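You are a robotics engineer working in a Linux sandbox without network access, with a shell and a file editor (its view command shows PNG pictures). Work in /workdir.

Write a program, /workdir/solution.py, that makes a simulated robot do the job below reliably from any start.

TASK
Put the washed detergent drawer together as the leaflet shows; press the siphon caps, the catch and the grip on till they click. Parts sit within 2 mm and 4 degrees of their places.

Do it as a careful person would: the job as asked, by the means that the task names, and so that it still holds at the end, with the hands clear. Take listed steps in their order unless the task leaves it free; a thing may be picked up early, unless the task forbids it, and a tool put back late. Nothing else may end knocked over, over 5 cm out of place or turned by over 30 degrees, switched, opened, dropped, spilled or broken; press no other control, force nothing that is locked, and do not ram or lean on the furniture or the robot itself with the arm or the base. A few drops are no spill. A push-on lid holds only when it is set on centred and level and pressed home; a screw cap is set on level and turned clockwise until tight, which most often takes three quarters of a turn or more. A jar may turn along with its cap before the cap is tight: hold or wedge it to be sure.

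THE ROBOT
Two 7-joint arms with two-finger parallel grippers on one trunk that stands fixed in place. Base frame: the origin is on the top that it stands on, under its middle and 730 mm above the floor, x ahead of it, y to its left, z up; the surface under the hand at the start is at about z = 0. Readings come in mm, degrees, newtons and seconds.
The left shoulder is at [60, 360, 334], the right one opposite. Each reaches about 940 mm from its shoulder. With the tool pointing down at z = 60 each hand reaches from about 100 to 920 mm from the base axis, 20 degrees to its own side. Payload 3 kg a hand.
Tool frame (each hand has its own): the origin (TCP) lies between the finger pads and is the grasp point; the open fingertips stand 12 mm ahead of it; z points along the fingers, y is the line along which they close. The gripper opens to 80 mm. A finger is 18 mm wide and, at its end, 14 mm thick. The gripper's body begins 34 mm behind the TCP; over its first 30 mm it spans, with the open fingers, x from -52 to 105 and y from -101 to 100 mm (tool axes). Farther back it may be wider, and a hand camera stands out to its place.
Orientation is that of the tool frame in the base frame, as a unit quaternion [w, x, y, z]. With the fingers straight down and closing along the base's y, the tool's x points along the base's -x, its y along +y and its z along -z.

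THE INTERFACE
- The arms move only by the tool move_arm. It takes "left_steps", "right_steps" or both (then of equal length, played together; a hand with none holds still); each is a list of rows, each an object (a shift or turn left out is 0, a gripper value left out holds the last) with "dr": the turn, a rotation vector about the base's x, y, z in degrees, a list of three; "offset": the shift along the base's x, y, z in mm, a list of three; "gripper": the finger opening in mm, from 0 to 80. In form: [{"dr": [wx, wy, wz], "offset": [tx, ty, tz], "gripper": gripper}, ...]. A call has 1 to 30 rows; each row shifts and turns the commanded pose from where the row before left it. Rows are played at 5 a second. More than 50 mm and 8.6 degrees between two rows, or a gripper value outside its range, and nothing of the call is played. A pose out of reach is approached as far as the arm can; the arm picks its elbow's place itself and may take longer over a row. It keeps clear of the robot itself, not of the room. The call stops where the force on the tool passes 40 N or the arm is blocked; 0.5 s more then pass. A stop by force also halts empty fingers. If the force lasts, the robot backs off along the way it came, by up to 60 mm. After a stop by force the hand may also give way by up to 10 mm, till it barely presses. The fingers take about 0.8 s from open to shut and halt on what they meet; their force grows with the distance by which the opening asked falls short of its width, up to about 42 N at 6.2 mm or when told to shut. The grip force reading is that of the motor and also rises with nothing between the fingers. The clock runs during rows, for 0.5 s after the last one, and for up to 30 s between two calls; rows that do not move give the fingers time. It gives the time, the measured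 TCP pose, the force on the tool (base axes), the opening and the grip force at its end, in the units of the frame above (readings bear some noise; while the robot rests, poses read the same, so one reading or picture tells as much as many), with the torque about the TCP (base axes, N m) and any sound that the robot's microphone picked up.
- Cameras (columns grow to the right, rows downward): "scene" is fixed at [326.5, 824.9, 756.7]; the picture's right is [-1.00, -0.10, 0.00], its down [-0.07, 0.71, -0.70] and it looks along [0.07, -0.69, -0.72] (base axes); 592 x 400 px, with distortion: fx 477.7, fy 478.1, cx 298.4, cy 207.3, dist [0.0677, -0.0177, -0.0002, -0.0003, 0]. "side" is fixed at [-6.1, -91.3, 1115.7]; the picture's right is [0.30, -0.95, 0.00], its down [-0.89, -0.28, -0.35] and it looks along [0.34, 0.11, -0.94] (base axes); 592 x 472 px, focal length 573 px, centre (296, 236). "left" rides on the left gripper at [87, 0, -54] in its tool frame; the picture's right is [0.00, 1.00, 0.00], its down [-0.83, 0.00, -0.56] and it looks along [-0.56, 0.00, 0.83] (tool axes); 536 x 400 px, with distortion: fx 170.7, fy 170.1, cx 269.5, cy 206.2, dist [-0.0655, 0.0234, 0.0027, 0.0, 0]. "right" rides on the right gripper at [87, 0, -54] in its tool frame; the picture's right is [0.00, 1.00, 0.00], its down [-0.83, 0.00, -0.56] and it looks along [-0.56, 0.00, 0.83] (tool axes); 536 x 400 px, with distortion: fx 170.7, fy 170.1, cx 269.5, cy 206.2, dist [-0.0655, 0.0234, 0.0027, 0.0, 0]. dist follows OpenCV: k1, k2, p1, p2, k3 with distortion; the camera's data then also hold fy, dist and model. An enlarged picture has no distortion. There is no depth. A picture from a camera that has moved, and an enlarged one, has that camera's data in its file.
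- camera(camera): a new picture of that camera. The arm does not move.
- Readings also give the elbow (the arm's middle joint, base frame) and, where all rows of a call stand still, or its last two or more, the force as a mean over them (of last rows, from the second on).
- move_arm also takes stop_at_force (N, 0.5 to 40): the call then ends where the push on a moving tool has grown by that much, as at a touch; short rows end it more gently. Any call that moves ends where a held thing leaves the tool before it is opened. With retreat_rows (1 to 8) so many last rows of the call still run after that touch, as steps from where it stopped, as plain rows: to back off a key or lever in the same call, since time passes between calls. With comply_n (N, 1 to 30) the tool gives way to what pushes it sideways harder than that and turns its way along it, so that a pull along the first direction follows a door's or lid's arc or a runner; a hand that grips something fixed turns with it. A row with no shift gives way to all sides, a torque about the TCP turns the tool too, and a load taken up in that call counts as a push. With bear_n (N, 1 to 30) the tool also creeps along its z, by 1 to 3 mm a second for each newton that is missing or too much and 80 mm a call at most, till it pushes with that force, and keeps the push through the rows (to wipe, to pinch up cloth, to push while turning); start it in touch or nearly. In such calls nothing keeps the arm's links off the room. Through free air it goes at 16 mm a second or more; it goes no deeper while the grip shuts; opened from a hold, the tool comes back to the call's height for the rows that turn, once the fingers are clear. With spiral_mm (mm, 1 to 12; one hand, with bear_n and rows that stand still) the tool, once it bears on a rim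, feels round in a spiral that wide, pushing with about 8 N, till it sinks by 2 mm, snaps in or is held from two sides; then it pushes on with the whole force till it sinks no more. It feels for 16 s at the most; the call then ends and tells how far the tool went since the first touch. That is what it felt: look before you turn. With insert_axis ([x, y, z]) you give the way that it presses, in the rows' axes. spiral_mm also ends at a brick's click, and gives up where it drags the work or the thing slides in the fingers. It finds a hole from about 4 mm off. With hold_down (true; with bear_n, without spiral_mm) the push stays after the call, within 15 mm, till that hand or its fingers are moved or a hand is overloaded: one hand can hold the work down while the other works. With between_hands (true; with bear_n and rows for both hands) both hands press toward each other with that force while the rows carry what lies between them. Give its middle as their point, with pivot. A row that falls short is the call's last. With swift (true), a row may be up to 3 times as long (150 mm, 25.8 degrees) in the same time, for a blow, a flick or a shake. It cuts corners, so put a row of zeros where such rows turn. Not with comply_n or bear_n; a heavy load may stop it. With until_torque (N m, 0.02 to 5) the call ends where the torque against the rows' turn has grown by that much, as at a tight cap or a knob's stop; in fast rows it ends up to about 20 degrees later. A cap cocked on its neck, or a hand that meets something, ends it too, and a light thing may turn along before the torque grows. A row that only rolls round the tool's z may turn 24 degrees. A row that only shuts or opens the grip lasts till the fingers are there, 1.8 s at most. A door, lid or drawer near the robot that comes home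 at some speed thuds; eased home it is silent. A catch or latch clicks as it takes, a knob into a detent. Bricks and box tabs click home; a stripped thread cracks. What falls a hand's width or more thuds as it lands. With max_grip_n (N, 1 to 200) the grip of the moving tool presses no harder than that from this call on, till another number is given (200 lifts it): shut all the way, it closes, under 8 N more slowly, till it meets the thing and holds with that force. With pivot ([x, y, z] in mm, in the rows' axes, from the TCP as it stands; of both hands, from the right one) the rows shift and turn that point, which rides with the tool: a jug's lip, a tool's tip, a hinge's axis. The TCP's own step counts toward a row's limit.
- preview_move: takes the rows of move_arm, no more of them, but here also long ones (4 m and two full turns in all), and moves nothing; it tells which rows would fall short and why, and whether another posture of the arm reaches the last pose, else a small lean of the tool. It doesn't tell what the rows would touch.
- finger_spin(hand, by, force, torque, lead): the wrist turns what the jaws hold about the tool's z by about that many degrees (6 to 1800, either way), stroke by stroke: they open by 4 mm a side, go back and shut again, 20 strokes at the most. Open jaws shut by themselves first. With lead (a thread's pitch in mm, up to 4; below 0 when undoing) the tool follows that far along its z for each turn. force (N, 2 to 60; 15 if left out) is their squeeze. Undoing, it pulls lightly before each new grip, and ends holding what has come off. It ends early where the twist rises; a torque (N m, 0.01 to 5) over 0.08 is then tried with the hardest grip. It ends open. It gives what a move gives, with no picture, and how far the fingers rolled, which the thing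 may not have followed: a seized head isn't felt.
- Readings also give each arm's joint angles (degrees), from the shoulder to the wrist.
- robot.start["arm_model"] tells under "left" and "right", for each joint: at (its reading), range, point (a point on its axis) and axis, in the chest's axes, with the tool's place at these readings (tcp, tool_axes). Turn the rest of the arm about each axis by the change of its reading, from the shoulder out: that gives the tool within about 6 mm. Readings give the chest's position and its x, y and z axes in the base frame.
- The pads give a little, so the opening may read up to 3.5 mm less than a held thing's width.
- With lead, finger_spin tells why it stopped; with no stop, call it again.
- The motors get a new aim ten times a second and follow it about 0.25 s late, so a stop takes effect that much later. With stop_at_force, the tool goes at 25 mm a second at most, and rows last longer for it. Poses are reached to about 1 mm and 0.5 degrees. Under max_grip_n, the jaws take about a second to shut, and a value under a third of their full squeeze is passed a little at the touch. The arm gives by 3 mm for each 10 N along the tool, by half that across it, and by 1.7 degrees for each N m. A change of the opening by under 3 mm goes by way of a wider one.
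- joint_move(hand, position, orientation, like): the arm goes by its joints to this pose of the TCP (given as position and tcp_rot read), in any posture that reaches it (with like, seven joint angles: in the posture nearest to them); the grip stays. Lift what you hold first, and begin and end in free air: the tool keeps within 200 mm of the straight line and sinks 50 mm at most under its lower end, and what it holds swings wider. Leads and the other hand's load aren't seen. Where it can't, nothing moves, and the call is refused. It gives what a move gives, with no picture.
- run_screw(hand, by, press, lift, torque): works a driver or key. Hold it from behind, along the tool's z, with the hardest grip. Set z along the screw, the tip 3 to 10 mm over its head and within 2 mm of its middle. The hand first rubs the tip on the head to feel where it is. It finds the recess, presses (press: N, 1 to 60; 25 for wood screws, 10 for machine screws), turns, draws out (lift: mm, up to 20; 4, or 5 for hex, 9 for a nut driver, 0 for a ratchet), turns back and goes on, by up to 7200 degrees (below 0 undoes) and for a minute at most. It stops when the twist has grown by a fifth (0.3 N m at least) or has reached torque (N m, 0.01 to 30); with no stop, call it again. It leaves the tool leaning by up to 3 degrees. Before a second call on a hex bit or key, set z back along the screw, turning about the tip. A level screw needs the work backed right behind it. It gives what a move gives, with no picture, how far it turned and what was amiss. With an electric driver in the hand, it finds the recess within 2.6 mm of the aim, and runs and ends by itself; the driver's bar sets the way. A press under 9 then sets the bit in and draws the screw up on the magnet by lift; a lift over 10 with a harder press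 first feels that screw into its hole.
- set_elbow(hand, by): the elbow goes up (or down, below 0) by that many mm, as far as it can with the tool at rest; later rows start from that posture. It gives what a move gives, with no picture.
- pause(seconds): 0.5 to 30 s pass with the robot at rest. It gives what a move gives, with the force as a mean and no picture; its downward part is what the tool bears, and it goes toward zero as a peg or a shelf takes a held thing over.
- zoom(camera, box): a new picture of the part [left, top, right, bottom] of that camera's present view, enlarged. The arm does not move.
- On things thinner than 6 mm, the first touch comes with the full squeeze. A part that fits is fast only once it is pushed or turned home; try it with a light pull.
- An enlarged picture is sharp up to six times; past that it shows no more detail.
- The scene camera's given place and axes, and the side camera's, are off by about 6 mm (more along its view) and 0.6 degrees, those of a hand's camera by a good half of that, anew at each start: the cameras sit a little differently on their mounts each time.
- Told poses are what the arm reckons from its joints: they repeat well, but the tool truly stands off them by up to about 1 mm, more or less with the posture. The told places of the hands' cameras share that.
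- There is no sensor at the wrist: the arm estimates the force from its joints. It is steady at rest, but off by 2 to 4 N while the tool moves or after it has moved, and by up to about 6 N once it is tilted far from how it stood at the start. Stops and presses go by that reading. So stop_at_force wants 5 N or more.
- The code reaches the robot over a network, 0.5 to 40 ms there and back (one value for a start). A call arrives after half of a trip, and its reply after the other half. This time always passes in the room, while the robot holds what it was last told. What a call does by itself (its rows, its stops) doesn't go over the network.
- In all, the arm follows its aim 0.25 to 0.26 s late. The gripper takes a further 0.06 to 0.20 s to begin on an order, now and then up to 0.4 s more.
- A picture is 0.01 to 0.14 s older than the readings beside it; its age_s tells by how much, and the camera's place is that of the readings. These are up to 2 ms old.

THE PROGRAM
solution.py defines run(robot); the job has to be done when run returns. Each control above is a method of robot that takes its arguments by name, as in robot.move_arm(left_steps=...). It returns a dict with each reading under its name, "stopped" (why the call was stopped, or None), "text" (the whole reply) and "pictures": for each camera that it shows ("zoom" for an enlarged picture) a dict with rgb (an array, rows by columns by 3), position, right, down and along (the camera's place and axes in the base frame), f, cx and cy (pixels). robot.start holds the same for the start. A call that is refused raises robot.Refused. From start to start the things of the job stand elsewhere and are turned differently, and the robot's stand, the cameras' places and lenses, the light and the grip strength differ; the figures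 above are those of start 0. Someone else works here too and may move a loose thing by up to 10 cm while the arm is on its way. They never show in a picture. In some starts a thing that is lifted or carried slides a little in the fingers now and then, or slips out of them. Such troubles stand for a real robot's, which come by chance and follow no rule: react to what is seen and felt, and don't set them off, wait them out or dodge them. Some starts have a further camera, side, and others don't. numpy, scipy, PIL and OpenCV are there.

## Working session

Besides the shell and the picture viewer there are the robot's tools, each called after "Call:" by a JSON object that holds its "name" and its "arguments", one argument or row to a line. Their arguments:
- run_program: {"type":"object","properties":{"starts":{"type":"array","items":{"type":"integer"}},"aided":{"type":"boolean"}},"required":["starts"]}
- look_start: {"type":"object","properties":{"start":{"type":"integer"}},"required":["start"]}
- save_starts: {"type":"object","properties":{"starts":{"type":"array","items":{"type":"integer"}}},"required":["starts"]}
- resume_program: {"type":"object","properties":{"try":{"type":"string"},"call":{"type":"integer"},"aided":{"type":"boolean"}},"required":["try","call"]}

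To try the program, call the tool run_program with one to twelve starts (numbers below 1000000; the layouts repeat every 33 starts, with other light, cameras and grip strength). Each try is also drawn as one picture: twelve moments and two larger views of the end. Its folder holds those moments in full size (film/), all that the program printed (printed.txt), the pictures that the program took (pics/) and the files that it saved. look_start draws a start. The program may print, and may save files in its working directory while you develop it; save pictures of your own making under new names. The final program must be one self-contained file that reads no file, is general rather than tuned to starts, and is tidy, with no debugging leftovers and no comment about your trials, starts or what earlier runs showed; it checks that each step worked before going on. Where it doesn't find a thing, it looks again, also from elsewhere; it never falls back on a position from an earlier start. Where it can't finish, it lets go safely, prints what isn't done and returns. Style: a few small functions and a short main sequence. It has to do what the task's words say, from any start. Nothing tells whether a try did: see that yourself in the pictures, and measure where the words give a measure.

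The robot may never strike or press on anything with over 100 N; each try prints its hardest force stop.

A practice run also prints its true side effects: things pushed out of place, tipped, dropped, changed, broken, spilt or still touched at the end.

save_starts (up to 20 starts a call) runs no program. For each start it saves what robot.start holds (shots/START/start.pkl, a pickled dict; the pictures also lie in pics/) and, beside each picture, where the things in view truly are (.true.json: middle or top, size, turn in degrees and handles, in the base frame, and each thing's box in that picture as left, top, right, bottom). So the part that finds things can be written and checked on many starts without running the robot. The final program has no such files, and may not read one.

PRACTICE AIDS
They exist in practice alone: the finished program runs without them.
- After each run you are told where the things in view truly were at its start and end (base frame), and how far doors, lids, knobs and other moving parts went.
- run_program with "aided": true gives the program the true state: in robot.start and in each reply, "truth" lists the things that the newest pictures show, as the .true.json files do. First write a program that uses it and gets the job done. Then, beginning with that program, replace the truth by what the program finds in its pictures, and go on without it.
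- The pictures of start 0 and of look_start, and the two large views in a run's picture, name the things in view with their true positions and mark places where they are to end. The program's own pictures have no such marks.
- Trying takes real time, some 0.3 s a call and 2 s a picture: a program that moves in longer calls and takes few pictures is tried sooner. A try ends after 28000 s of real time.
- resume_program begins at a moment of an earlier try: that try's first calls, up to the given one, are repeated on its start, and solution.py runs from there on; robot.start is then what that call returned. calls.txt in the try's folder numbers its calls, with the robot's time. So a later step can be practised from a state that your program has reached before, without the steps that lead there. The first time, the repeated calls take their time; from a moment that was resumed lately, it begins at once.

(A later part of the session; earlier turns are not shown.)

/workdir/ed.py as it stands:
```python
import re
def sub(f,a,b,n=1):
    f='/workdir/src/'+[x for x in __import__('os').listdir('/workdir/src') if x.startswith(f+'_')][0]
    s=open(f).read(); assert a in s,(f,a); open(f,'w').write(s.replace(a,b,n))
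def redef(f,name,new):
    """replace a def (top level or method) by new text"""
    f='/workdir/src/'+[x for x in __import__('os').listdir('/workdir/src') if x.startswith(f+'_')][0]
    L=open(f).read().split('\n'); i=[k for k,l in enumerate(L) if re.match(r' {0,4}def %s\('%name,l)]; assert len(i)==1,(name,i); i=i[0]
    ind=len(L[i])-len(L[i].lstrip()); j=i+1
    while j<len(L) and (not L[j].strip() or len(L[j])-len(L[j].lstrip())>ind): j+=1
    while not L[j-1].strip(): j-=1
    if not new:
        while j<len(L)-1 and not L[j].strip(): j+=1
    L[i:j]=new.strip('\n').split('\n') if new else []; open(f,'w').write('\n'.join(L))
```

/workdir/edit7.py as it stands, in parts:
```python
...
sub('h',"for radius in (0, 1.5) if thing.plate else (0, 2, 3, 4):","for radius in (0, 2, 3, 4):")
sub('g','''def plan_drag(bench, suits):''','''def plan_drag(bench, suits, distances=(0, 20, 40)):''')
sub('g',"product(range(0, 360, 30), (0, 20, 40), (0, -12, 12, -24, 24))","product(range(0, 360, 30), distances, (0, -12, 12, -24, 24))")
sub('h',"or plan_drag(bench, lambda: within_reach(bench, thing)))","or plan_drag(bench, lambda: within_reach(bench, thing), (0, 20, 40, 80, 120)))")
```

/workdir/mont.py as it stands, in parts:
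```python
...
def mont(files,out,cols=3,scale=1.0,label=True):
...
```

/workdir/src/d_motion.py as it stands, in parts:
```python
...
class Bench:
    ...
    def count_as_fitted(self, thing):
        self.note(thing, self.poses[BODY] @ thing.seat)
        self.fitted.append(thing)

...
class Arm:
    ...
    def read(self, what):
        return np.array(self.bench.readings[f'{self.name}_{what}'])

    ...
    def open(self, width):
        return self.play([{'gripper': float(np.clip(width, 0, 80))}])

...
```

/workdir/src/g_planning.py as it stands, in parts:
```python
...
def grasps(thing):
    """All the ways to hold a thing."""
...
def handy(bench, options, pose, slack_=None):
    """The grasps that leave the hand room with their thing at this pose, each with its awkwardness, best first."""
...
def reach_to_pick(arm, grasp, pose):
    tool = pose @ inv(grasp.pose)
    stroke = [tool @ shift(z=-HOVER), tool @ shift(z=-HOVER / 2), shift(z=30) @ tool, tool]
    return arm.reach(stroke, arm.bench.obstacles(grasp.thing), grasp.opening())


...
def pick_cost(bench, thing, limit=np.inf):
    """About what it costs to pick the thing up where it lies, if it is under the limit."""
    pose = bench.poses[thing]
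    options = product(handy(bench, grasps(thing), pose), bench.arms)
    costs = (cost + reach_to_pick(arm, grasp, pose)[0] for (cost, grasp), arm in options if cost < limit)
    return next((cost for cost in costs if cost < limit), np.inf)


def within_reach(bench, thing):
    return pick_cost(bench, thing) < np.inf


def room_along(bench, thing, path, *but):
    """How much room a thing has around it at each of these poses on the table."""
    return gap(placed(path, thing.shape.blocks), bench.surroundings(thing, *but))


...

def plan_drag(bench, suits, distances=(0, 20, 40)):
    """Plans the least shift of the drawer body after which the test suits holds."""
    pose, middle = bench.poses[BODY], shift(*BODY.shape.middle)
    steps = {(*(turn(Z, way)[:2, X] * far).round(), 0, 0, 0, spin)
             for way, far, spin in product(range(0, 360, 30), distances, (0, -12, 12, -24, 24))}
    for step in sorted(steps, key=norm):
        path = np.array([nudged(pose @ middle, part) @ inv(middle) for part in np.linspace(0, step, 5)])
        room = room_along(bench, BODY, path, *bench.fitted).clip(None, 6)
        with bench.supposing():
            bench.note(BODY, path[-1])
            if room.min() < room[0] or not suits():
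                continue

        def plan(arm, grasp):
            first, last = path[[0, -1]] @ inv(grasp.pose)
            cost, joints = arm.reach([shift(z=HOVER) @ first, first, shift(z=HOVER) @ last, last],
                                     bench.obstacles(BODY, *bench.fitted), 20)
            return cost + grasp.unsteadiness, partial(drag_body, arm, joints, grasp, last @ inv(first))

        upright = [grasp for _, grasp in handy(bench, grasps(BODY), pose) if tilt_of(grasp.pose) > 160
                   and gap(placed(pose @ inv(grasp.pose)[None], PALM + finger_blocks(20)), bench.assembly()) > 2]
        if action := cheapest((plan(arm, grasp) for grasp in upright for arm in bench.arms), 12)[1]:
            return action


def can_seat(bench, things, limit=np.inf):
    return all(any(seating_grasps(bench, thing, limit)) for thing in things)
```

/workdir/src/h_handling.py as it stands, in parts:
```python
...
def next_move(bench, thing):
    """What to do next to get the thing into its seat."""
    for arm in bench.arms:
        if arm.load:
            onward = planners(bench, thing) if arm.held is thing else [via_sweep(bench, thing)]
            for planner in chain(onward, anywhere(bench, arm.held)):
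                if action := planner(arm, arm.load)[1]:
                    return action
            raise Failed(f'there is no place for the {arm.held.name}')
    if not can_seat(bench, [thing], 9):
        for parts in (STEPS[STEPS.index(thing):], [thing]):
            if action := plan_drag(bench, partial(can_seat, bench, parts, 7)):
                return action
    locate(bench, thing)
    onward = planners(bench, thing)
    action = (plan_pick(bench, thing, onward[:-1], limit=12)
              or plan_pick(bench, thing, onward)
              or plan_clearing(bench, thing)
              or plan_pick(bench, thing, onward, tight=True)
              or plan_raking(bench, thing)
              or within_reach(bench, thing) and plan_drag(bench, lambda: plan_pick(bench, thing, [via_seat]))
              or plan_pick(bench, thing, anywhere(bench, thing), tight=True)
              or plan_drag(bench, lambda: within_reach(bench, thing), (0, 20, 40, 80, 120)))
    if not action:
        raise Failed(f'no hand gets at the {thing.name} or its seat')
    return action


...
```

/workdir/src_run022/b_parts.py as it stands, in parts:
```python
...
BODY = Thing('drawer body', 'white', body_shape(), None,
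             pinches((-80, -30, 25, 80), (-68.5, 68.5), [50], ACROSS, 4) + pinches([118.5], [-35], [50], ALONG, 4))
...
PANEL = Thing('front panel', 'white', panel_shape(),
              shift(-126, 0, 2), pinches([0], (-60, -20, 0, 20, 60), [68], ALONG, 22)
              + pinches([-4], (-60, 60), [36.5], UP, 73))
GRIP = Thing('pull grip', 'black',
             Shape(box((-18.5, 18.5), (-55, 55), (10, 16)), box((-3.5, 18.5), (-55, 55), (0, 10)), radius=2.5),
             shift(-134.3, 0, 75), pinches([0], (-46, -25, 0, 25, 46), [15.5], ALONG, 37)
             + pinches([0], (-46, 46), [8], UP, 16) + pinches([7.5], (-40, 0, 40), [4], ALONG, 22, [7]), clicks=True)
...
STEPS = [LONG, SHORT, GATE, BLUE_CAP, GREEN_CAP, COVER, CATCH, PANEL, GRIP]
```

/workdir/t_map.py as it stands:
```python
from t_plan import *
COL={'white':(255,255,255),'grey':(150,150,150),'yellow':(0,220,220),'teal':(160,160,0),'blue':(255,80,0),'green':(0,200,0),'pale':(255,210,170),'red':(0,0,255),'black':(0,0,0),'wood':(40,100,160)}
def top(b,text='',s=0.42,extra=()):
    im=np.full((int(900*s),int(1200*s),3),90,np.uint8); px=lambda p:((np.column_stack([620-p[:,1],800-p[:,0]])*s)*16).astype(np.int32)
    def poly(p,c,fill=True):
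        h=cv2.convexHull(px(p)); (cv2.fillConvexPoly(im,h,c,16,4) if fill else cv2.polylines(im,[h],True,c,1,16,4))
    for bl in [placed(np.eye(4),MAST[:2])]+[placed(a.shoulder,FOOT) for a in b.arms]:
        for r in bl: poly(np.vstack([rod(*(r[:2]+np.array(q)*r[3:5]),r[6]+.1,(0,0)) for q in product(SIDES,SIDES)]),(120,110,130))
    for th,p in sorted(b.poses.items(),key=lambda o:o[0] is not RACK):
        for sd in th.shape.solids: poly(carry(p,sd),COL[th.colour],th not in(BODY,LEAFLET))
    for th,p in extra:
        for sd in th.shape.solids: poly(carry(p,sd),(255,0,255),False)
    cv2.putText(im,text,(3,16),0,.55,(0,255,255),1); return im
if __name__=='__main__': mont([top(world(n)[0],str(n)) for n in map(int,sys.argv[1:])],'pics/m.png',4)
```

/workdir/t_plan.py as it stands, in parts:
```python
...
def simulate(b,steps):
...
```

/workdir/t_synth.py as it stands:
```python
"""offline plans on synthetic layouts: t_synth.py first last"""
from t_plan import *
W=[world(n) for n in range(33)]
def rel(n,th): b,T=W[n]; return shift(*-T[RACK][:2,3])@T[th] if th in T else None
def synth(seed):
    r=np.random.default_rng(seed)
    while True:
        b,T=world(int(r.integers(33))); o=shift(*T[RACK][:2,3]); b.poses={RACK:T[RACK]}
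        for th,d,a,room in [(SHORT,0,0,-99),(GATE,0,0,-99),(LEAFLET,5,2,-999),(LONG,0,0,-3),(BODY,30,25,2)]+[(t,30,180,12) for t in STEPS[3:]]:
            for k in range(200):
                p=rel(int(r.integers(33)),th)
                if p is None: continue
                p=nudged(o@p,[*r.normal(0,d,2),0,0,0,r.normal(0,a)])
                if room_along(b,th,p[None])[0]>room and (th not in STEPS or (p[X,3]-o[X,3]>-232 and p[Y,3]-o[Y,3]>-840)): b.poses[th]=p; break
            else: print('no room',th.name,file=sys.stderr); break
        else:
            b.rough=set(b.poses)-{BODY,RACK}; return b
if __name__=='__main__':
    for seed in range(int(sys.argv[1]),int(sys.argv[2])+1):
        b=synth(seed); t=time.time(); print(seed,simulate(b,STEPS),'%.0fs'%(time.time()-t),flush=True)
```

View /workdir/pics/m.png

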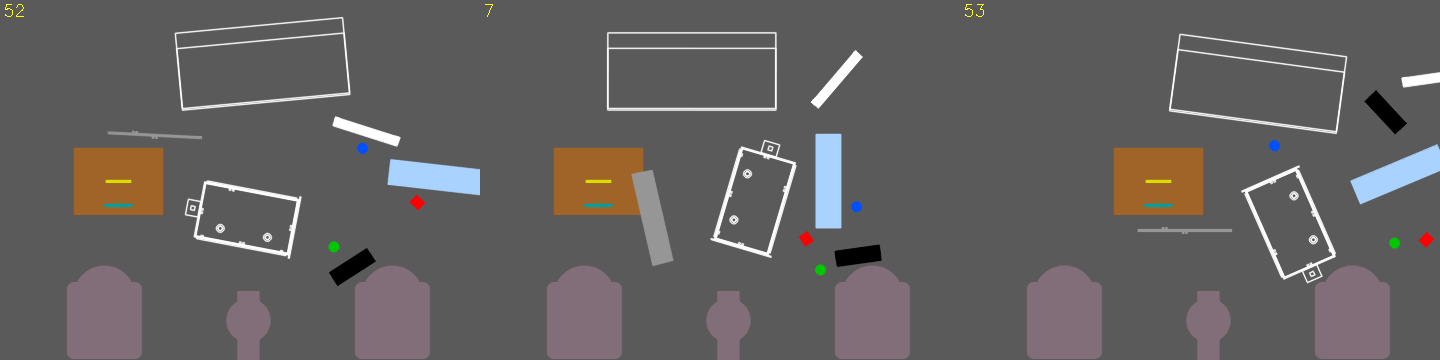

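```bash
cd /workdir && kill -- -$(cat /tmp/bash_jobs.1000/15bf8761de66/pid); tail -n 1 o2.txt | cut -c1-200; ps aux | grep "t_synt[h]" | awk '{print $2}' | xargs -r kill; python3 - <<'EOF'
from ed import *
sub('g','def plan_drag(bench, suits, distances=(0, 20, 40)):','def plan_drag(bench, suits):')
sub('g',"product(range(0, 360, 30), distances, (0, -12, 12, -24, 24))","product(range(0, 360, 30), (0, 20, 40, 80, 120), (0, -12, 12, -24, 24))")
sub('h',"within_reach(bench, thing), (0, 20, 40, 80, 120)))","within_reach(bench, thing)))")
s=open('t_s'+'ynth.py').read().replace("if room_along(b,th,p[None])[0]>room and","if (th not in STEPS[3:] or norm(p[:2,3]-(60,-360))>92+norm(th.shape.size[:2])/2) and room_along(b,th,p[None])[0]>room and"); open('t_s'+'ynth.py','w').write(s)
EOF
timeout 500 python3 - <<'EOF'
import importlib
globals().update(vars(importlib.import_module('t_s'+'ynth')))
print(sorted((round(norm(T[BODY][:2,3]-(60,-360))),n) for n,(b,T) in enumerate(W))[:5],sorted((round(norm(T[BODY][:2,3]-(60,360))),n) for n,(b,T) in enumerate(W))[:5])
import cProfile,pstats
b=synth(2); pr=cProfile.Profile(); pr.enable(); print(simulate(b,STEPS)); pr.disable(); pstats.Stats(pr).sort_stats('cumtime').print_stats(16)
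EOF
```

```text
52  | r0 | r0 | r0 | l15 | l0 | r0 | r15*2 | l0 | gri NONE ! 740s
[(339, 25), (360, 24), (375, 22), (399, 9), (411, 29)] [(257, 21), (262, 23), (267, 4), (269, 30), (286, 26)]
 | r0 | r0 | r0 | l30 | l0 | l0 | l0 | r0 | l15
         16865345 function calls (16847791 primitive calls) in 53.721 seconds

   Ordered by: cumulative time
   List reduced from 337 to 16 due to restriction <16>

   ncalls  tottime  percall  cumtime  percall filename:lineno(function)
        1    0.003    0.003   53.720   53.720 /workdir/t_plan.py:30(simulate)
       18    0.001    0.000   52.200    2.900 /workdir/src/h_handling.py:215(next_move)
        9    0.001    0.000   40.071    4.452 /workdir/src/g_planning.py:211(plan_pick)
10864/8904    0.007    0.000   36.349    0.004 {built-in method builtins.min}
   248/18    0.002    0.000   36.347    2.019 /workdir/src/g_planning.py:6(cheapest)
  671/198    0.004    0.000   36.347    0.184 /workdir/src/g_planning.py:8(<genexpr>)
     1300    0.232    0.000   36.242    0.028 /workdir/src/d_motion.py:203(reach)
      239    0.008    0.000   35.553    0.149 /workdir/src/g_planning.py:218(plans)
    22614    9.766    0.000   26.321    0.001 /workdir/src/a_geometry.py:111(gap)
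     1035    0.004    0.000   23.996    0.023 /workdir/src/g_planning.py:216(<lambda>)
     1035    0.030    0.000   23.992    0.023 /workdir/src/g_planning.py:44(reach_to_pick)
     3127    0.243    0.000   22.940    0.007 /workdir/src/d_motion.py:177(clearance)
      746    0.019    0.000   16.952    0.023 /workdir/src/g_planning.py:50(reach_to_put)
      239    0.004    0.000   16.465    0.069 /workdir/src/g_planning.py:61(via_seat)
      735    0.008    0.000   16.443    0.022 /workdir/src/g_planning.py:63(plan)
     2989    1.000    0.000   10.632    0.004 /workdir/src/c_arm.py:69(follow)
```

```bash
cd /workdir && python3 - <<'EOF'
s=open('t_synth.py').read().replace("(th not in STEPS[3:] or norm(p[:2,3]-(60,-360))>92+norm(th.shape.size[:2])/2)","(th not in STEPS[3:]+[BODY] or norm(abs(p[:2,3])-(60,360))>92+norm(th.shape.size[:2])/2)"); open('t_synth.py','w').write(s)
EOF
(timeout 2100 python3 t_synth.py 7 49 > o1.txt 2>&1 & timeout 2100 python3 t_synth.py 53 99 > o2.txt 2>&1; wait; cat o1.txt o2.txt | wc -l;  cat o1.txt o2.txt | grep -E '!|NOROUTE|Error|sweep')
```

```text
Still running in the background as job /tmp/bash_jobs.1000/d999ffc4f25e (pid 12513).
```

```bash
cd /workdir; cat o1.txt o2.txt | wc -l;  cat o1.txt o2.txt | grep -E '!|NOROUTE|Error|sweep|[1-9][0-9][0-9]s$' | cut -c1-260; tail -qn1 o1.txt o2.txt | cut -c1-20
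```

```text
50
11  | div l0 over(100,-22) | r15 | l60 | l0 | r0 | l0 | cat l0 down(catch 315,-260 t0>0) r15 | r0 | gri NONE ! 120s
14  | l15*8 | r15 | l45*4 | l0 | l15 | l0 | cat drag[15. 13. 12.] l0 down(catch 565,-110 t0>0) r15 | r0 | r0 120s
19  | div l0 over(75,-22) | r0 | r0 | l15 | r0 | l0 | r30#3 | pan NONE ! | r0 91s
30  | r0 | r0 | r0 | l0 | l0 | l30 | cat r30 sweep[ 0. 60.] down(panel 365,65 t0>0) l0 | r0 | r0 129s
54  | r0 | r0 | r0 | r0 | l0 | l0 | cat drag[13. -6. 24.] l15 sweep[ 26. -97.] down(panel 440,-35 t0>0) r45 down(catch 315,-335 t0>0) l0 | r0 | r0 182s
61  | r0 | r0 | r0 | l0 | r0 | l0 | cat l0 sweep[  -0. -100.] down(panel 215,-135 t0>0) r45 down(catch 590,-310 t0>0) r0 | l0 | l0 130s
71  | l0 | r0 | r0 | l15 | cap r30 sweep[71. 71.] down(cover 440,-160 t0>0) l0 | l0 | cat l0 sweep[ 71. -71.] down( grip 440,-160 t0>0) l15 down(catch 240,-235 t0>0) l0 | r0 | r0 305s
32  | div l0 over(-2
76  | l0 | r15 | r15
```

```bash
cd /workdir && timeout 200 python3 - <<'EOF'
from t_synth import *
from t_map import top
B={s:synth(s) for s in (11,19)}
for (s,b),th in zip(B.items(),(GRIP,PANEL)):
    for p in STEPS[:STEPS.index(th)]: b.count_as_fitted(p)
    b.rough=set(); p=b.poses[th]; H=handy(b,grasps(th),p)
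    print(s,p[:2,3],len(H),[(round(c,1),[round(reach_to_pick(a,g,p)[0],1) for a in b.arms]) for c,g in H[:5]],pick_cost(b,th),can_seat(b,[th]))
mont([top(b,str(i),.6) for i,b in B.items()],'pics/m.png',2)
EOF
```

```text
11 [ 515.45 -139.17] 0 [] inf True
19 [ 621.78 -326.36] 1 [(np.float64(11.2), [np.float64(1.7), np.float64(2.6)])] 12.897909414892519 True
```

View /workdir/pics/m.png

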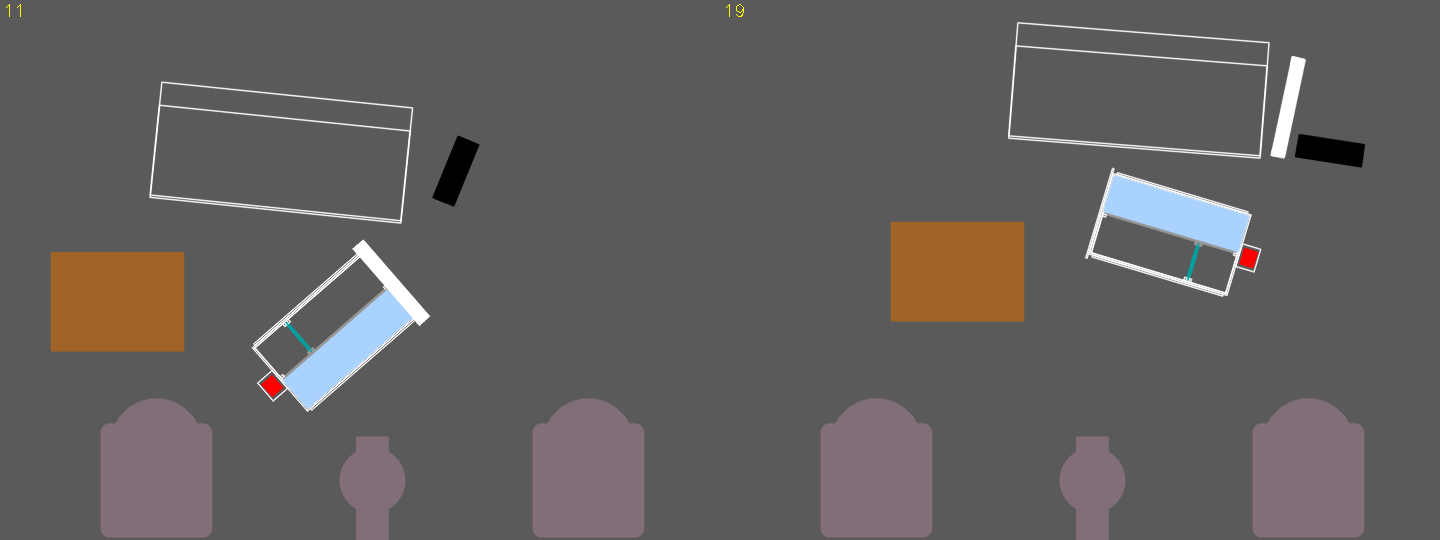

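```bash
cd /workdir; cat build.sh; ./build.sh; wc -l solution.py; python -c "import solution" && echo ok; ps aux | grep -c t_synth; grep -n -i -E "debug|trial|chaos|pickle|open\(|start [0-9]|run 0" solution.py
```

```text
#!/bin/sh
# build.sh -> final program; build.sh debug -> with the practice log; build.sh chaos -> also drops things on purpose
cd /workdir; cat src/[a-h]_*.py $( [ -n "$1" ] && echo src/x_debug.py ) $( [ "$1" = chaos ] && echo src/y_chaos.py ) > solution.py; python3 -m py_compile solution.py && wc -l solution.py
1799 solution.py
1799 solution.py
ok
5
715:                self.open(80)
782:    def open(self, width):
1541:    arm.open(grasp.opening())
1544:        arm.open(0)
1557:    arm.open(width or arm.opening + RELEASE_SLACK)
```

```bash
cd /workdir; sed -n 1,520p solution.py
```

```text
"""Puts the detergent drawer together. Lengths are in mm, angles in degrees, poses are 4 x 4 matrices."""
from contextlib import contextmanager, suppress
from dataclasses import dataclass, field, replace
from functools import cache, cached_property, partial
from itertools import chain, islice, product
from operator import itemgetter

import cv2
import numpy as np
from numpy.linalg import inv, norm
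from scipy.ndimage import gaussian_filter1d, maximum_filter1d
from scipy.optimize import least_squares
from scipy.sparse.csgraph import dijkstra
from scipy.spatial import ConvexHull
from scipy.spatial.transform import Rotation

X, Y, Z = range(3)
ALONG, ACROSS, UP = np.eye(3)
SIDES = (-1, 1)
COST, NO_PLAN = itemgetter(0), (np.inf, None)


class Failed(Exception):
    """A step did not work."""


class NoWay(Failed):
    """The arm has no clear way to where it should go."""


class Blocked(Failed):
    """The arm met something where nothing was known to be."""


# ---------------------------------------------------------------- geometry

def turn(axis, angle):
    """Turn about a coordinate axis; the angle may be an array."""
    a = np.radians(angle)
    pose = np.tile(np.eye(4), np.shape(a) + (1, 1))
    i, j = (axis + 1) % 3, (axis + 2) % 3
    pose[..., i, i] = pose[..., j, j] = np.cos(a)
    pose[..., j, i], pose[..., i, j] = np.sin(a), -np.sin(a)
    return pose


def shift(x=0, y=0, z=0):
    pose = np.eye(4)
    pose[:3, 3] = x, y, z
    return pose


def carry(pose, points):
    return np.asarray(points) @ pose[:3, :3].T + pose[:3, 3]


def dot(a, b):
    return (a * b).sum(-1, keepdims=True)


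def unit(vectors):
    return vectors / (norm(vectors, axis=-1, keepdims=True) + 1e-12)


def nudged(pose, step):
    """The pose shifted by step[:3] and turned about its own origin by the rotation vector step[3:]."""
    out = shift(*step[:3]) @ pose
    out[:3, :3] = Rotation.from_rotvec(step[3:], degrees=True).as_matrix() @ pose[:3, :3]
    return out


def step_between(a, b):
    """The step that nudges pose a into pose b."""
    spin = Rotation.from_matrix(b[..., :3, :3] @ a[..., :3, :3].swapaxes(-1, -2)).as_rotvec(degrees=True)
    return np.concatenate([b[..., :3, 3] - a[..., :3, 3], spin], -1)


def tilt_of(pose):
    """How far the pose's z axis leans from straight up."""
    return np.degrees(np.arccos(pose[..., Z, Z].clip(-1, 1)))


def block(xs, ys, zs, margin=0):
    """A box with a rounded margin, for clearance checks: middle, half sizes, margin and axes."""
    spans = np.array([xs, ys, zs], float)
    return [*spans.mean(1), *np.ptp(spans, axis=1) / 2, margin, *np.eye(3).flat]


def ball(x, y, z, radius):
    return block((x, x), (y, y), (z, z), radius)


def grown(blocks, by):
    return blocks + by * np.isin(range(16), (3, 4, 5))


def placed(pose, blocks):
    """Blocks at one pose or at many."""
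    blocks, spin = np.asarray(blocks, float), pose[..., :3, :3].swapaxes(-1, -2)
    out = np.empty(pose.shape[:-2] + blocks.shape)
    out[..., :3] = blocks[:, :3] @ spin + pose[..., None, :3, 3]
    out[..., 3:7] = blocks[:, 3:7]
    out[..., 7:] = (blocks[:, 7:].reshape(-1, 3) @ spin).reshape(out[..., 7:].shape)
    return out


def axes_of(blocks):
    return blocks[..., 7:].reshape(blocks.shape[:-1] + (3, 3))


def gap(movers, others, enough=30):
    """For each set of placed blocks in movers, its distance from the others (separating axes), up to enough."""
    def extent(blocks, margin):
        half = (abs(axes_of(blocks)) * blocks[..., 3:6, None]).sum(-2) + blocks[..., 6:7] + margin
        return blocks[..., :3] - half, blocks[..., :3] + half

    def outward(blocks, points):
        local = np.einsum('nij,nj->ni', axes_of(blocks), points - blocks[:, :3])
        return (local - local.clip(-blocks[:, 3:6], blocks[:, 3:6]))[:, None] @ axes_of(blocks)

    others = others if others.ndim == 3 else others[None]
    (low, high), (their_low, their_high) = extent(movers, enough), extent(others, 0)
    i, j = np.nonzero(((low.min(0)[:, None] < their_high.max(0)) & (high.max(0)[:, None] > their_low.min(0))).all(-1))
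    n, pair = np.nonzero(((low[:, i] < their_high[:, j]) & (high[:, i] > their_low[:, j])).all(-1))
    a, b = movers[n, i[pair]], others[n % len(others), j[pair]]
    crossed = np.cross(axes_of(a)[:, :, None], axes_of(b)[:, None]).reshape(-1, 9, 3)
    ways = np.concatenate([axes_of(a), axes_of(b), crossed, outward(a, b[:, :3]), outward(b, a[:, :3])], 1) + 1e-9
    ways /= norm(ways, axis=2, keepdims=True)
    apart = abs(ways @ (a - b)[:, :3, None])
    for c in (a, b):
        apart -= abs(ways @ axes_of(c).swapaxes(1, 2)) @ c[:, 3:6, None] + c[:, 6, None, None]
    out = np.full(len(movers), float(enough))
    np.minimum.at(out, n, apart[..., 0].max(1, initial=-np.inf))
    return out


def sunk(points, blocks):
    """Which points lie inside the placed blocks."""
    local = np.einsum('bij,pbj->pbi', axes_of(blocks), points[:, None] - blocks[:, :3])
    return (abs(local) < blocks[:, 3:6] - 0.5).all(2).any(1)


def screened(points, eye, blocks):
    """Which points the placed blocks hide from the eye."""
    round_ = blocks[:, 3:6].sum(1) == 0
    balls, boxes, rays = blocks[round_], blocks[~round_], points - eye
    along = (rays @ (balls[:, :3] - eye).T / (rays ** 2).sum(1)[:, None]).clip(0, 1)
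    by_ball = norm(eye + along[..., None] * rays[:, None] - balls[:, :3], axis=2) < balls[:, 6]
    start = np.einsum('bij,bj->bi', axes_of(boxes), eye - boxes[:, :3])
    slope = (rays @ axes_of(boxes).reshape(-1, 3).T).reshape(len(rays), len(boxes), 3) + 1e-9
    middle, half = -start / slope, boxes[:, 3:6] / abs(slope)
    enter, leave = (middle - half).max(2), (middle + half).min(2)
    return by_ball.any(1) | ((enter > 0) & (enter < np.minimum(leave, 0.999))).any(1)


def box(xs, ys, zs):
    return np.array(list(product(xs, ys, zs)), float)


def rod(x, y, radius, zs, top_radius=None):
    angles = np.radians(np.arange(7.5, 360, 15))
    return np.array([[x + r * np.cos(a), y + r * np.sin(a), z]
                     for z, r in zip(zs, (radius, top_radius or radius)) for a in angles])


def tapered(top, bottom, height):
    """A block with these half sizes at its top and at its bottom."""
    return np.vstack([box((-x, x), (-y, y), (z,)) for (x, y), z in ((top, height), (bottom, 0))])


def guides(x, ys, zs):
    """The two pointed ribs of a slot."""
    profile = [(-1.8, zs[0]), (1.8, zs[0]), (-1.8, zs[1] - 4), (1.8, zs[1] - 4), (-0.3, zs[1]), (0.3, zs[1])]
    return [np.array([[x + 4.2 * side + u, y, z] for y in ys for u, z in profile]) for side in SIDES]


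def edge_marks(solid, spacing):
    """Points along a convex solid's edges, each with the edge's direction and the normals of its two faces."""
    hull, marks = ConvexHull(solid), []
    for i, k in np.argwhere(hull.neighbors > np.arange(len(hull.neighbors))[:, None]):
        faces = hull.equations[[i, hull.neighbors[i, k]], :3]
        if faces[0] @ faces[1] < 0.9999:
            a, b = solid[np.delete(hull.simplices[i], k)]
            count = max(1, int(norm(b - a) / spacing))
            marks += [[a + (b - a) * (t + 0.5) / count, unit(b - a), *faces] for t in range(count)]
    return marks


class Shape:
    """A union of convex solids, each given by its corners, with their edges rounded by a radius.
    Lines are flat solids whose edges only show."""

    def __init__(self, *solids, radius=0, blocks=None, lines=()):
        self.solids, self.radius, self.corners = solids, radius, np.vstack(solids)
        self.bounds = box(*zip(self.corners.min(0), self.corners.max(0)))
        self.middle, self.size = self.bounds.mean(0), np.ptp(self.bounds, axis=0)
        self.volumes = np.array([ConvexHull(solid).volume for solid in solids])
        self.centre = np.average([solid.mean(0) for solid in solids], 0, self.volumes)
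        self.blocks = np.array(blocks or [block(*zip(s.min(0), s.max(0))) for s in solids])
        self.planes = [np.unique(ConvexHull(solid).equations.round(6), axis=0) for solid in solids]
        spacing = np.clip(self.size.max() / 60, 1, 3)
        marks = np.vstack([edge_marks(solid, spacing) for solid in solids])
        self.fringe = marks[:, 0] - 2.5 * unit(marks[:, 2] + marks[:, 3])      # points just inside the edges
        self.marks = np.vstack([marks, *[edge_marks(solid, spacing) for solid in lines]])

    @cached_property
    def undersides(self):
        """The directions that face down when the shape stands, and wherever it may come to rest after a fall."""
        faces = np.unique(ConvexHull(self.corners).equations.round(6), axis=0)[:, :3]
        others = unit(np.random.default_rng(0).normal(size=(4000, 3)))
        on_face, on_other = (((self.corners - self.centre) @ ways.T).max(0) for ways in (faces, others))
        return np.vstack([-UP, faces[on_face < np.where(faces @ others.T > 0.9, on_other, np.inf).min(1)]])

    def laid(self, pose, height=0):
        """The pose tipped about the shape's middle into the nearest rest, and set on a level at this height."""
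        downs = self.undersides @ pose[:3, :3].T
        tip = Rotation.align_vectors([-UP], [downs[downs[:, Z].argmin()]])[0].as_rotvec(degrees=True)
        return self.lowered(nudged(pose @ shift(*self.middle), [0, 0, 0, *tip]) @ shift(*-self.middle), height)

    def lowered(self, pose, height=0):
        return shift(z=height - carry(pose, self.corners)[:, Z].min()) @ pose

    def raised(self, pose, height):
        """The pose, lifted if need be so that nothing of the shape lies under this height."""
        return max(pose, self.lowered(pose, height), key=itemgetter((Z, 3)))

    @cached_property
    def lookalikes(self):
        """The distinct quarter turns about the centre that leave the overall size about the same."""
        found = {}
        for angles in product((0, 90, 180, 270), repeat=3):
            pose = turn(X, angles[X]) @ turn(Y, angles[Y]) @ turn(Z, angles[Z]) @ shift(*-self.centre)
            if np.allclose(abs(pose[:3, :3]) @ self.size, self.size, 0.4):
                found.setdefault(self.imprint(pose), shift(*self.centre) @ pose)
        return list(found.values())

    def imprint(self, pose):
        """A key that is the same for poses which look the same."""
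        return frozenset(map(tuple, (carry(pose, self.corners) + 0.001).round(1)))

    @cached_property
    def probes(self):
        """Points inside the shape, and points just around it."""
        random, count = np.random.default_rng(0), 80
        solids = [self.solids[i] for i in random.choice(len(self.solids), count, p=self.volumes / self.volumes.sum())]
        inside = np.array([random.dirichlet([2 / len(solid)] * len(solid)) @ solid for solid in solids])
        around = np.column_stack([random.choice(SIDES, (count, 2)), random.uniform(-1, 1, count)])
        return inside, self.middle + random.permuted(around, axis=1) * (self.size / 2 + 6)

    def covers(self, points, eye):
        """Which points the shape hides from the eye."""
        out = np.zeros(len(points), bool)
        for planes in self.planes:
            slope = (points - eye) @ planes[:, :3].T + 1e-9
            t = -(planes[:, :3] @ eye + planes[:, 3] + 0.02) / slope
            out |= np.where(slope < 0, t, 0).max(1) < np.where(slope > 0, t, 1).min(1).clip(None, 1)
        return out

    def edges(self, eye):
        """Points on the edges that show from the eye, and the edges' directions there."""
        points, ways, first, second = self.marks.swapaxes(0, 1)
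        a, b, bend = dot(eye - points, first) > 0, dot(eye - points, second) > 0, dot(first, second)
        shown = ((a != b) | (a & (bend < 0.9)))[:, 0]
        shown[shown] = ~self.covers(points[shown], eye)
        across, between = np.cross(ways, points - eye), first + second
        outward = unit(np.where(a != b, across * dot(across, between), between))
        return (points + self.radius * (outward - between / (1 + bend)))[shown], ways[shown]


# ---------------------------------------------------------------- the things of the job

@dataclass(eq=False)
class Thing:
    """Each shape stands on z = 0 and is turned as it sits in the drawer, whose x runs from front to rear."""
    name: str
    colour: str
    shape: Shape
    seat: np.ndarray = None                           # its place in the drawer body
    pinches: list = field(default_factory=list)     # where it can be held
    alike: tuple = (0,)                             # turns about z that leave it the same
    clicks: bool = False

    @property
    def plate(self):
        return self.shape.size[Y] < 15

    def colour_at(self, pose):
        """Grey takes a tint from what it stands on, but not when it lies flat."""
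        return 'plain grey' if self.colour == 'grey' and tilt_of(pose) > 45 else self.colour


def pinches(xs, ys, zs, closing, width, backs=(0, 7), shaky=0):
    """Places to hold a thing: point, closing direction, width, how far the TCP stays back, and how unsure it is."""
    return [(point, closing, width, back, shaky) for point in box(xs, ys, zs) for back in backs]


def body_shape():
    solids = [box((-117, 117), (-67, 67), (0, 4)), box((-123.3, -121), (-77.9, 77.9), (0, 55)),
              box((120, 152), (-19.7, 19.7), (0, 29.4)),
              np.vstack([box((132.1, 141.9), (-4.9, 4.9), (29.4, 38.5)), box((133, 141), (-4, 4), (40,))])]
    solids += guides(0, (61.2, 67), (4, 51)) + guides(50, (-67, -61.2), (4, 51))
    for s in SIDES:
        solids += [box((-120, 120), (67.1 * s, 70 * s), (0, 55)), box((117.1 * s, 120 * s), (-67, 67), (0, 55)),
                   box((-113.5, 113.5), (70 * s, 73.3 * s), (26, 31.7)), box((98 * s, 104 * s), (63, 67), (4, 51)),
                   rod(60 * s, 37, 9.7, (4, 7.2)), rod(60 * s, 37, 5.5, (7.2, 38.2)),
                   rod(60 * s, 37, 5.5, (38.2, 40.2), 3.6)]
        solids += [rib[:, [Y, X, Z]] for rib in guides(3, (111.2 * s, 117 * s), (4, 51))]
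    return Shape(*solids)


def panel_shape():
    solids = [np.vstack([box((-11, 1.6), (-83, 83), (0, 71.8)), box((-10, 1.2), (-84, 84), (0, 73))]),
              box((2, 11), (-84, 84), (54.5, 73))]
    for s in SIDES:
        solids += [box((2, 11), (78.6 * s, 84 * s), (0, 54.5)), box((6.5, 11), (72.4 * s, 78.6 * s), (2, 54.5)),
                   rod(-0.8, 35 * s, 3, (73, 80))]
    return Shape(*solids)


def siphon_cap(colour, x):
    shape = Shape(rod(0, 0, 9.5, (0, 36)), rod(0, 0, 12, (36, 40)), radius=0.4)
    holds = pinches([0], [0], (27, 19), ALONG, 19) + pinches([0], [0], [38], ALONG, 24, [4], 6)
    return Thing(colour + ' siphon cap', colour, shape, shift(x, 37, 7), holds, tuple(range(0, 360, 30)), clicks=True)


BODY = Thing('drawer body', 'white', body_shape(), None,
             pinches((-80, -30, 25, 80), (-68.5, 68.5), [50], ACROSS, 4) + pinches([118.5], [-35], [50], ALONG, 4))
LEAFLET = Thing('leaflet', 'white', Shape(
    carry(turn(X, -30), box((-210, 210), (-1, 1), (0, 305))), box((-210, 210), (3, 192), (0, 2)),
    blocks=[*placed(turn(X, -30), [block((-210, 210), (-1, 45), (0, 305))]), block((-210, 210), (100, 192), (0, 170))]))
RACK_FLOOR = 6
RACK = Thing('rack', 'wood', Shape(box((-82, 82), (-110, 110), (0, RACK_FLOOR)), *[
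    box((x + 2.8 * s, x + 11.8 * s), (y * t - 6, y * t + 6), (6, 20))
    for x, y in ((-60, 14), (0, 14), (60, 85)) for s in SIDES for t in SIDES]))
LONG = Thing('long divider', 'grey',
             Shape(tapered((116.6, 2), (115.1, 2), 51), *guides(0, (2, 7), (0, 47)), *guides(50, (-7, -2), (0, 47)),
                   radius=0.2),
             shift(0, 3, 4), pinches((-100, -75, -48, -22, 25, 75, 100), [0], [42], ACROSS, 4)
             + pinches((-100, -75, -50, -25, 25, 75, 100), [0], [25.5], UP, 51, (6, 9))
             + pinches([0], [5.5], [24], ALONG, 12, (8, 10), 3) + pinches([50], [-5.5], [24], ALONG, 12, (8, 10), 3))
SHORT = Thing('short divider', 'yellow', Shape(tapered((30.6, 2), (29.1, 2), 47), radius=0.4),
              shift(0, 36, 4) @ turn(Z, 90),
              pinches([0], [0], [40], ACROSS, 4) + pinches([0], [0], (6, 15, 24, 40), ALONG, 59.5, [9.6])
              + pinches((0, 20), [0], [23.5], UP, 47, [9.6]), (0, 180))
GATE = Thing('liquid gate', 'teal',
             Shape(tapered((33.6, 2), (32, 2), 44), box((-14, 14), (-2, 2), (44, 62)), radius=0.5),
             shift(50, -33, 4) @ turn(Z, 90),
             pinches([0], [0], [54], ACROSS, 4) + pinches([0], [0], [56], ALONG, 28, (7, 9.6), 2)
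             + pinches([0], [0], (9, 20, 31), ALONG, 65.5, [9.6]) + pinches([0], [0], [31], UP, 62, [9.6])
             + pinches([27], [0], [22], UP, 44, [9.6], 1), (0, 180))
COVER = Thing('filling cover', 'pale',
              Shape(tapered((116.6, 30.6), (115.1, 29.1), 4), box((-21.7, 21.7), (-3.7, 3.7), (4, 22)),
                    lines=[rod(60 * s, 0, 19.1, (4, 4.05)) for s in SIDES],
                    blocks=[block((-21.7, 21.7), (-3.7, 3.7), (4, 22)), block((-43, 43), (-13, 13), (0, 4))]
                    + [block((77 * s, 116.6 * s), (-13, 13), (0, 4)) for s in SIDES]
                    + [block((-116.6, 116.6), (13 * s, 30.6 * s), (0, 4)) for s in SIDES]),
              shift(0, 36, 51), pinches([0], [0], [18], ACROSS, 8) + pinches([95], [0], [2], ACROSS, 61, (0, 7, 9.6), 1)
              + pinches([96.8], [0], [2], ALONG, 40.5, shaky=1), (0, 180))
CATCH = Thing('release catch', 'red',
              Shape(box((-11, 11), (-13, 13), (0, 12)),
                    np.vstack([box((-11, 11), (-13, 13), (12, 16)), box((-11,), (-13, 13), (30,))]), radius=0.4),
              shift(137, 0, 30), pinches([0], [0], [16], ACROSS, 26) + pinches([0], [0], [14], ALONG, 22), clicks=True)
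PANEL = Thing('front panel', 'white', panel_shape(),
              shift(-126, 0, 2), pinches([0], (-60, -20, 0, 20, 60), [68], ALONG, 22)
              + pinches([-4], (-60, 60), [36.5], UP, 73))
GRIP = Thing('pull grip', 'black',
             Shape(box((-18.5, 18.5), (-55, 55), (10, 16)), box((-3.5, 18.5), (-55, 55), (0, 10)), radius=2.5),
             shift(-134.3, 0, 75), pinches([0], (-46, -25, 0, 25, 46), [15.5], ALONG, 37)
             + pinches([0], (-46, 46), [8], UP, 16) + pinches([7.5], (-40, 0, 40), [4], ALONG, 22, [7]), clicks=True)
BLUE_CAP, GREEN_CAP = siphon_cap('blue', -60), siphon_cap('green', 60)
STEPS = [LONG, SHORT, GATE, BLUE_CAP, GREEN_CAP, COVER, CATCH, PANEL, GRIP]


# ---------------------------------------------------------------- the arms' kinematics and outline

LINKS = [(Z, (0, 0, 0)), (Y, (0, 0, 0)), (Z, (0, 0, 0)), (Y, (82.5, 0, 316)),
         (Z, (-82.5, 0, 384)), (Y, (0, 0, 0)), (Z, (-88, 0, 207))]
LINK_BALLS = [
    [ball(0, -25, -75, 58), ball(0, -62, 0, 66)],
    [ball(0, 62, 0, 66), ball(0, 25, 75, 58), ball(0, 0, 140, 58), ball(0, 0, 195, 56)],
    [ball(10, 5, 245, 55), ball(50, 30, 285, 54), ball(82.5, 55, 316, 57)],
    [ball(0, -55, 0, 57), ball(-45, -28, 42, 54), ball(-82.5, 0, 100, 56)],
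    [ball(0, 0, -228, 56), ball(0, 32, -170, 44), ball(0, 62, -115, 36), ball(0, 72, -60, 40), ball(0, 75, 0, 54)],
    [ball(0, -5, 0, 52), ball(-88, 0, -36, 47), ball(-88, 0, 20, 48), ball(-88, 0, 75, 47)]]
FOOT = [block((-140, 20), (-78, 78), (-334, -322), 14), ball(0, 0, -300, 76), ball(-70, 0, -295, 80),
        ball(-10, 0, -245, 70), ball(0, 0, -195, 58), ball(0, 0, -150, 58), ball(0, 0, -115, 58)]
KEEP_OUT = [block((-140, 4), (-3, 3), (-334, -206), 89)]      # the robot keeps its hands this far from an arm's foot
MAST = [ball(0, 0, 22, 54), block((-100, 72), (-26, 26), (40, 98))] + [
    ball(-0.2 * h, 0, 98 + h, 24) for h in range(15, 700, 30)]
TABLE = np.array([block((-1500, 1500), (-1500, 1500), (-100, 0))])
EASY_POSTURE = np.array([0, -10, 0, 135, 0, 55, -30])
DOWN = turn(Y, 180)


@cache
def finger_blocks(opening):
    half = opening / 2
    return [block((-width, width), (side * (half + inner), side * (half + outer)), zs)
            for width, inner, outer, zs in ((9, 0, 14, (-6, 10.5)), (10, 6, 21, (-18, -6)), (10.5, 4, 27, (-34, -18)))
            for side in SIDES]


PALM = [block((-20, 20), (-101, 101), (-60, -37), 3), block((-31, 31), (-103, 103), (-130, -55), 3),
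        block((-52, -20), (-20, 20), (-85, -42), 3), block((72, 105), (-14, 14), (-78, -42), 3),
        block((30, 90), (-7, 7), (-105, -72), 3)]


def link_poses(shoulder, joints):
    """The poses of the seven links for each row of joint angles; the last is the tool's."""
    pose, poses = shoulder, []
    for (axis, offset), angle in zip(LINKS, np.asarray(joints, float).T):
        pose = pose @ shift(*offset) @ turn(axis, angle)
        poses.append(pose)
    return poses


def postures(shoulder, limits, tool):
    """Joint angles within the limits that give the tool this pose, with the last joint sampled."""
    last, wrist_side, shoulder_side = np.array(list(product(np.arange(*limits[6], 4), SIDES, SIDES))).T
    wrist = inv(shoulder) @ tool @ turn(Z, -last) @ inv(shift(*LINKS[6][1]))
    back = inv(wrist)[:, :3, 3]
    upper, fore = np.array(LINKS[3][1]), np.array(LINKS[4][1])
    with np.errstate(invalid='ignore'):
        bend = np.arccos(((back ** 2).sum(1) - upper @ upper - fore @ fore) / (2 * norm(upper) * norm(fore)))
        elbow = np.degrees(bend + np.arctan2(upper[X], upper[Z]) - np.arctan2(fore[X], fore[Z]))
        plain = -(turn(Y, -elbow)[:, :3, :3] @ upper + fore)
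        roll = 90 + wrist_side * np.degrees(np.arccos(-back[:, Y] / plain[:, X]))
    pitch = np.degrees(np.arctan2(plain[:, X] * np.cos(np.radians(roll)), plain[:, Z])
                       - np.arctan2(back[:, X], back[:, Z]))
    rest = wrist @ turn(Y, -pitch) @ turn(Z, -roll) @ turn(Y, -elbow)
    first = np.degrees([np.arctan2(shoulder_side * rest[:, Y, Z], shoulder_side * rest[:, X, Z]),
                        shoulder_side * np.arccos(rest[:, Z, Z].clip(-1, 1)),
                        np.arctan2(shoulder_side * rest[:, Z, Y], -shoulder_side * rest[:, Z, X])])
    joints = np.column_stack([(np.column_stack([*first, elbow, roll, pitch]) + 180) % 360 - 180, last])
    return joints[slack(limits, joints) >= 0]


def slack(limits, joints):
    return np.minimum(joints - limits[:, 0], limits[:, 1] - joints).min(-1)


def follow(shoulder, joints, tool):
    """The postures that these turn into when the tool goes to a pose nearby."""
    for _ in range(4):
        links = link_poses(shoulder, joints)
        axes = np.stack([link[:, :3, axis] for link, (axis, _) in zip(links, LINKS)], 1)
        levers = np.stack([(links[-1] - link)[:, :3, 3] for link in links], 1)
        effect = np.concatenate([np.radians(np.cross(axes, levers)), axes], 2)
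        error = step_between(links[-1], tool)[..., None]
        joints = joints + (effect @ np.linalg.solve(effect.swapaxes(1, 2) @ effect + 1e-3 * np.eye(6), error))[..., 0]
    return joints


# ---------------------------------------------------------------- moving the arms

@dataclass(eq=False)
class Grasp:
    thing: Thing
    pose: np.ndarray        # of the thing in the tool frame
    width: float
    unsteadiness: float
    slack: float = 16       # how much wider than the thing the fingers open to take it
    tries: int = 0          # at putting the thing in

    def opening(self, slack_=None):
        return min(80, self.width + (slack_ or self.slack))


class Bench:
    """The robot, and where everything is believed to be."""

    def __init__(self, robot):
        self.robot, self.readings = robot, dict(robot.start)
        self.arms = [Arm(self, 'left'), Arm(self, 'right')]
        self.area = np.array([(-100, -490), (720, 490)])        # the part of the table known to be free of walls
        self.poses, self.fitted, self.views, self.clicks = {}, [], [], 0
        self.random = np.random.default_rng(0)
        self.rough = set()                                      # the things that were only seen from afar

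    def call(self, control, **arguments):
        reply = getattr(self.robot, control)(**arguments)
        self.readings.update(reply)
        heard = reply['text'].partition('heard:')[2].partition('\n')[0]
        self.clicks += heard.count('snap') - heard.count('pop')     # a part pops when it comes undone again
        return reply

    def note(self, thing, pose):
        """Records where a thing is; what is fitted to the drawer body goes along with it."""
        for part in self.fitted if thing is BODY else []:
            self.poses[part] = pose @ inv(self.poses[BODY]) @ self.poses[part]
        self.poses[thing] = pose

    def count_as_fitted(self, thing):
        self.note(thing, self.poses[BODY] @ thing.seat)
        self.fitted.append(thing)

    @contextmanager
    def supposing(self):
        """Lets the poses be changed for a while, to think a move through."""
        poses = dict(self.poses)
        try:
            yield
        finally:
            self.poses = poses

    @property
    def wanted(self):
        """The part whose turn it is."""
        return next((part for part in STEPS if part not in self.fitted), None)

    def free_arms(self):
        return [arm for arm in self.arms if not arm.load]

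    def loose_parts(self):
        return [part for part in STEPS if part not in self.fitted + [arm.held for arm in self.arms]]

    def corners(self, thing):
        return carry(self.poses[thing], thing.shape.bounds)

    def things(self, *but):
```

```bash
for d in /tmp/bash_jobs.*/d999ffc4f25e*; do [ -f $d/pid ] && kill -- -$(cat $d/pid) 2>/dev/null; done; sleep 1; ps aux --sort=-%cpu | head -5; cd /workdir; cp solution.py solution_final_a.py; rm -rf src_final_a; cp -r src src_final_a
```

```text
USER       PID %CPU %MEM    VSZ   RSS TTY      STAT START   TIME COMMAND
root      6466  1.2  0.0      0     0 ?        I    Dec23   6:34 [kdamond.0]
```

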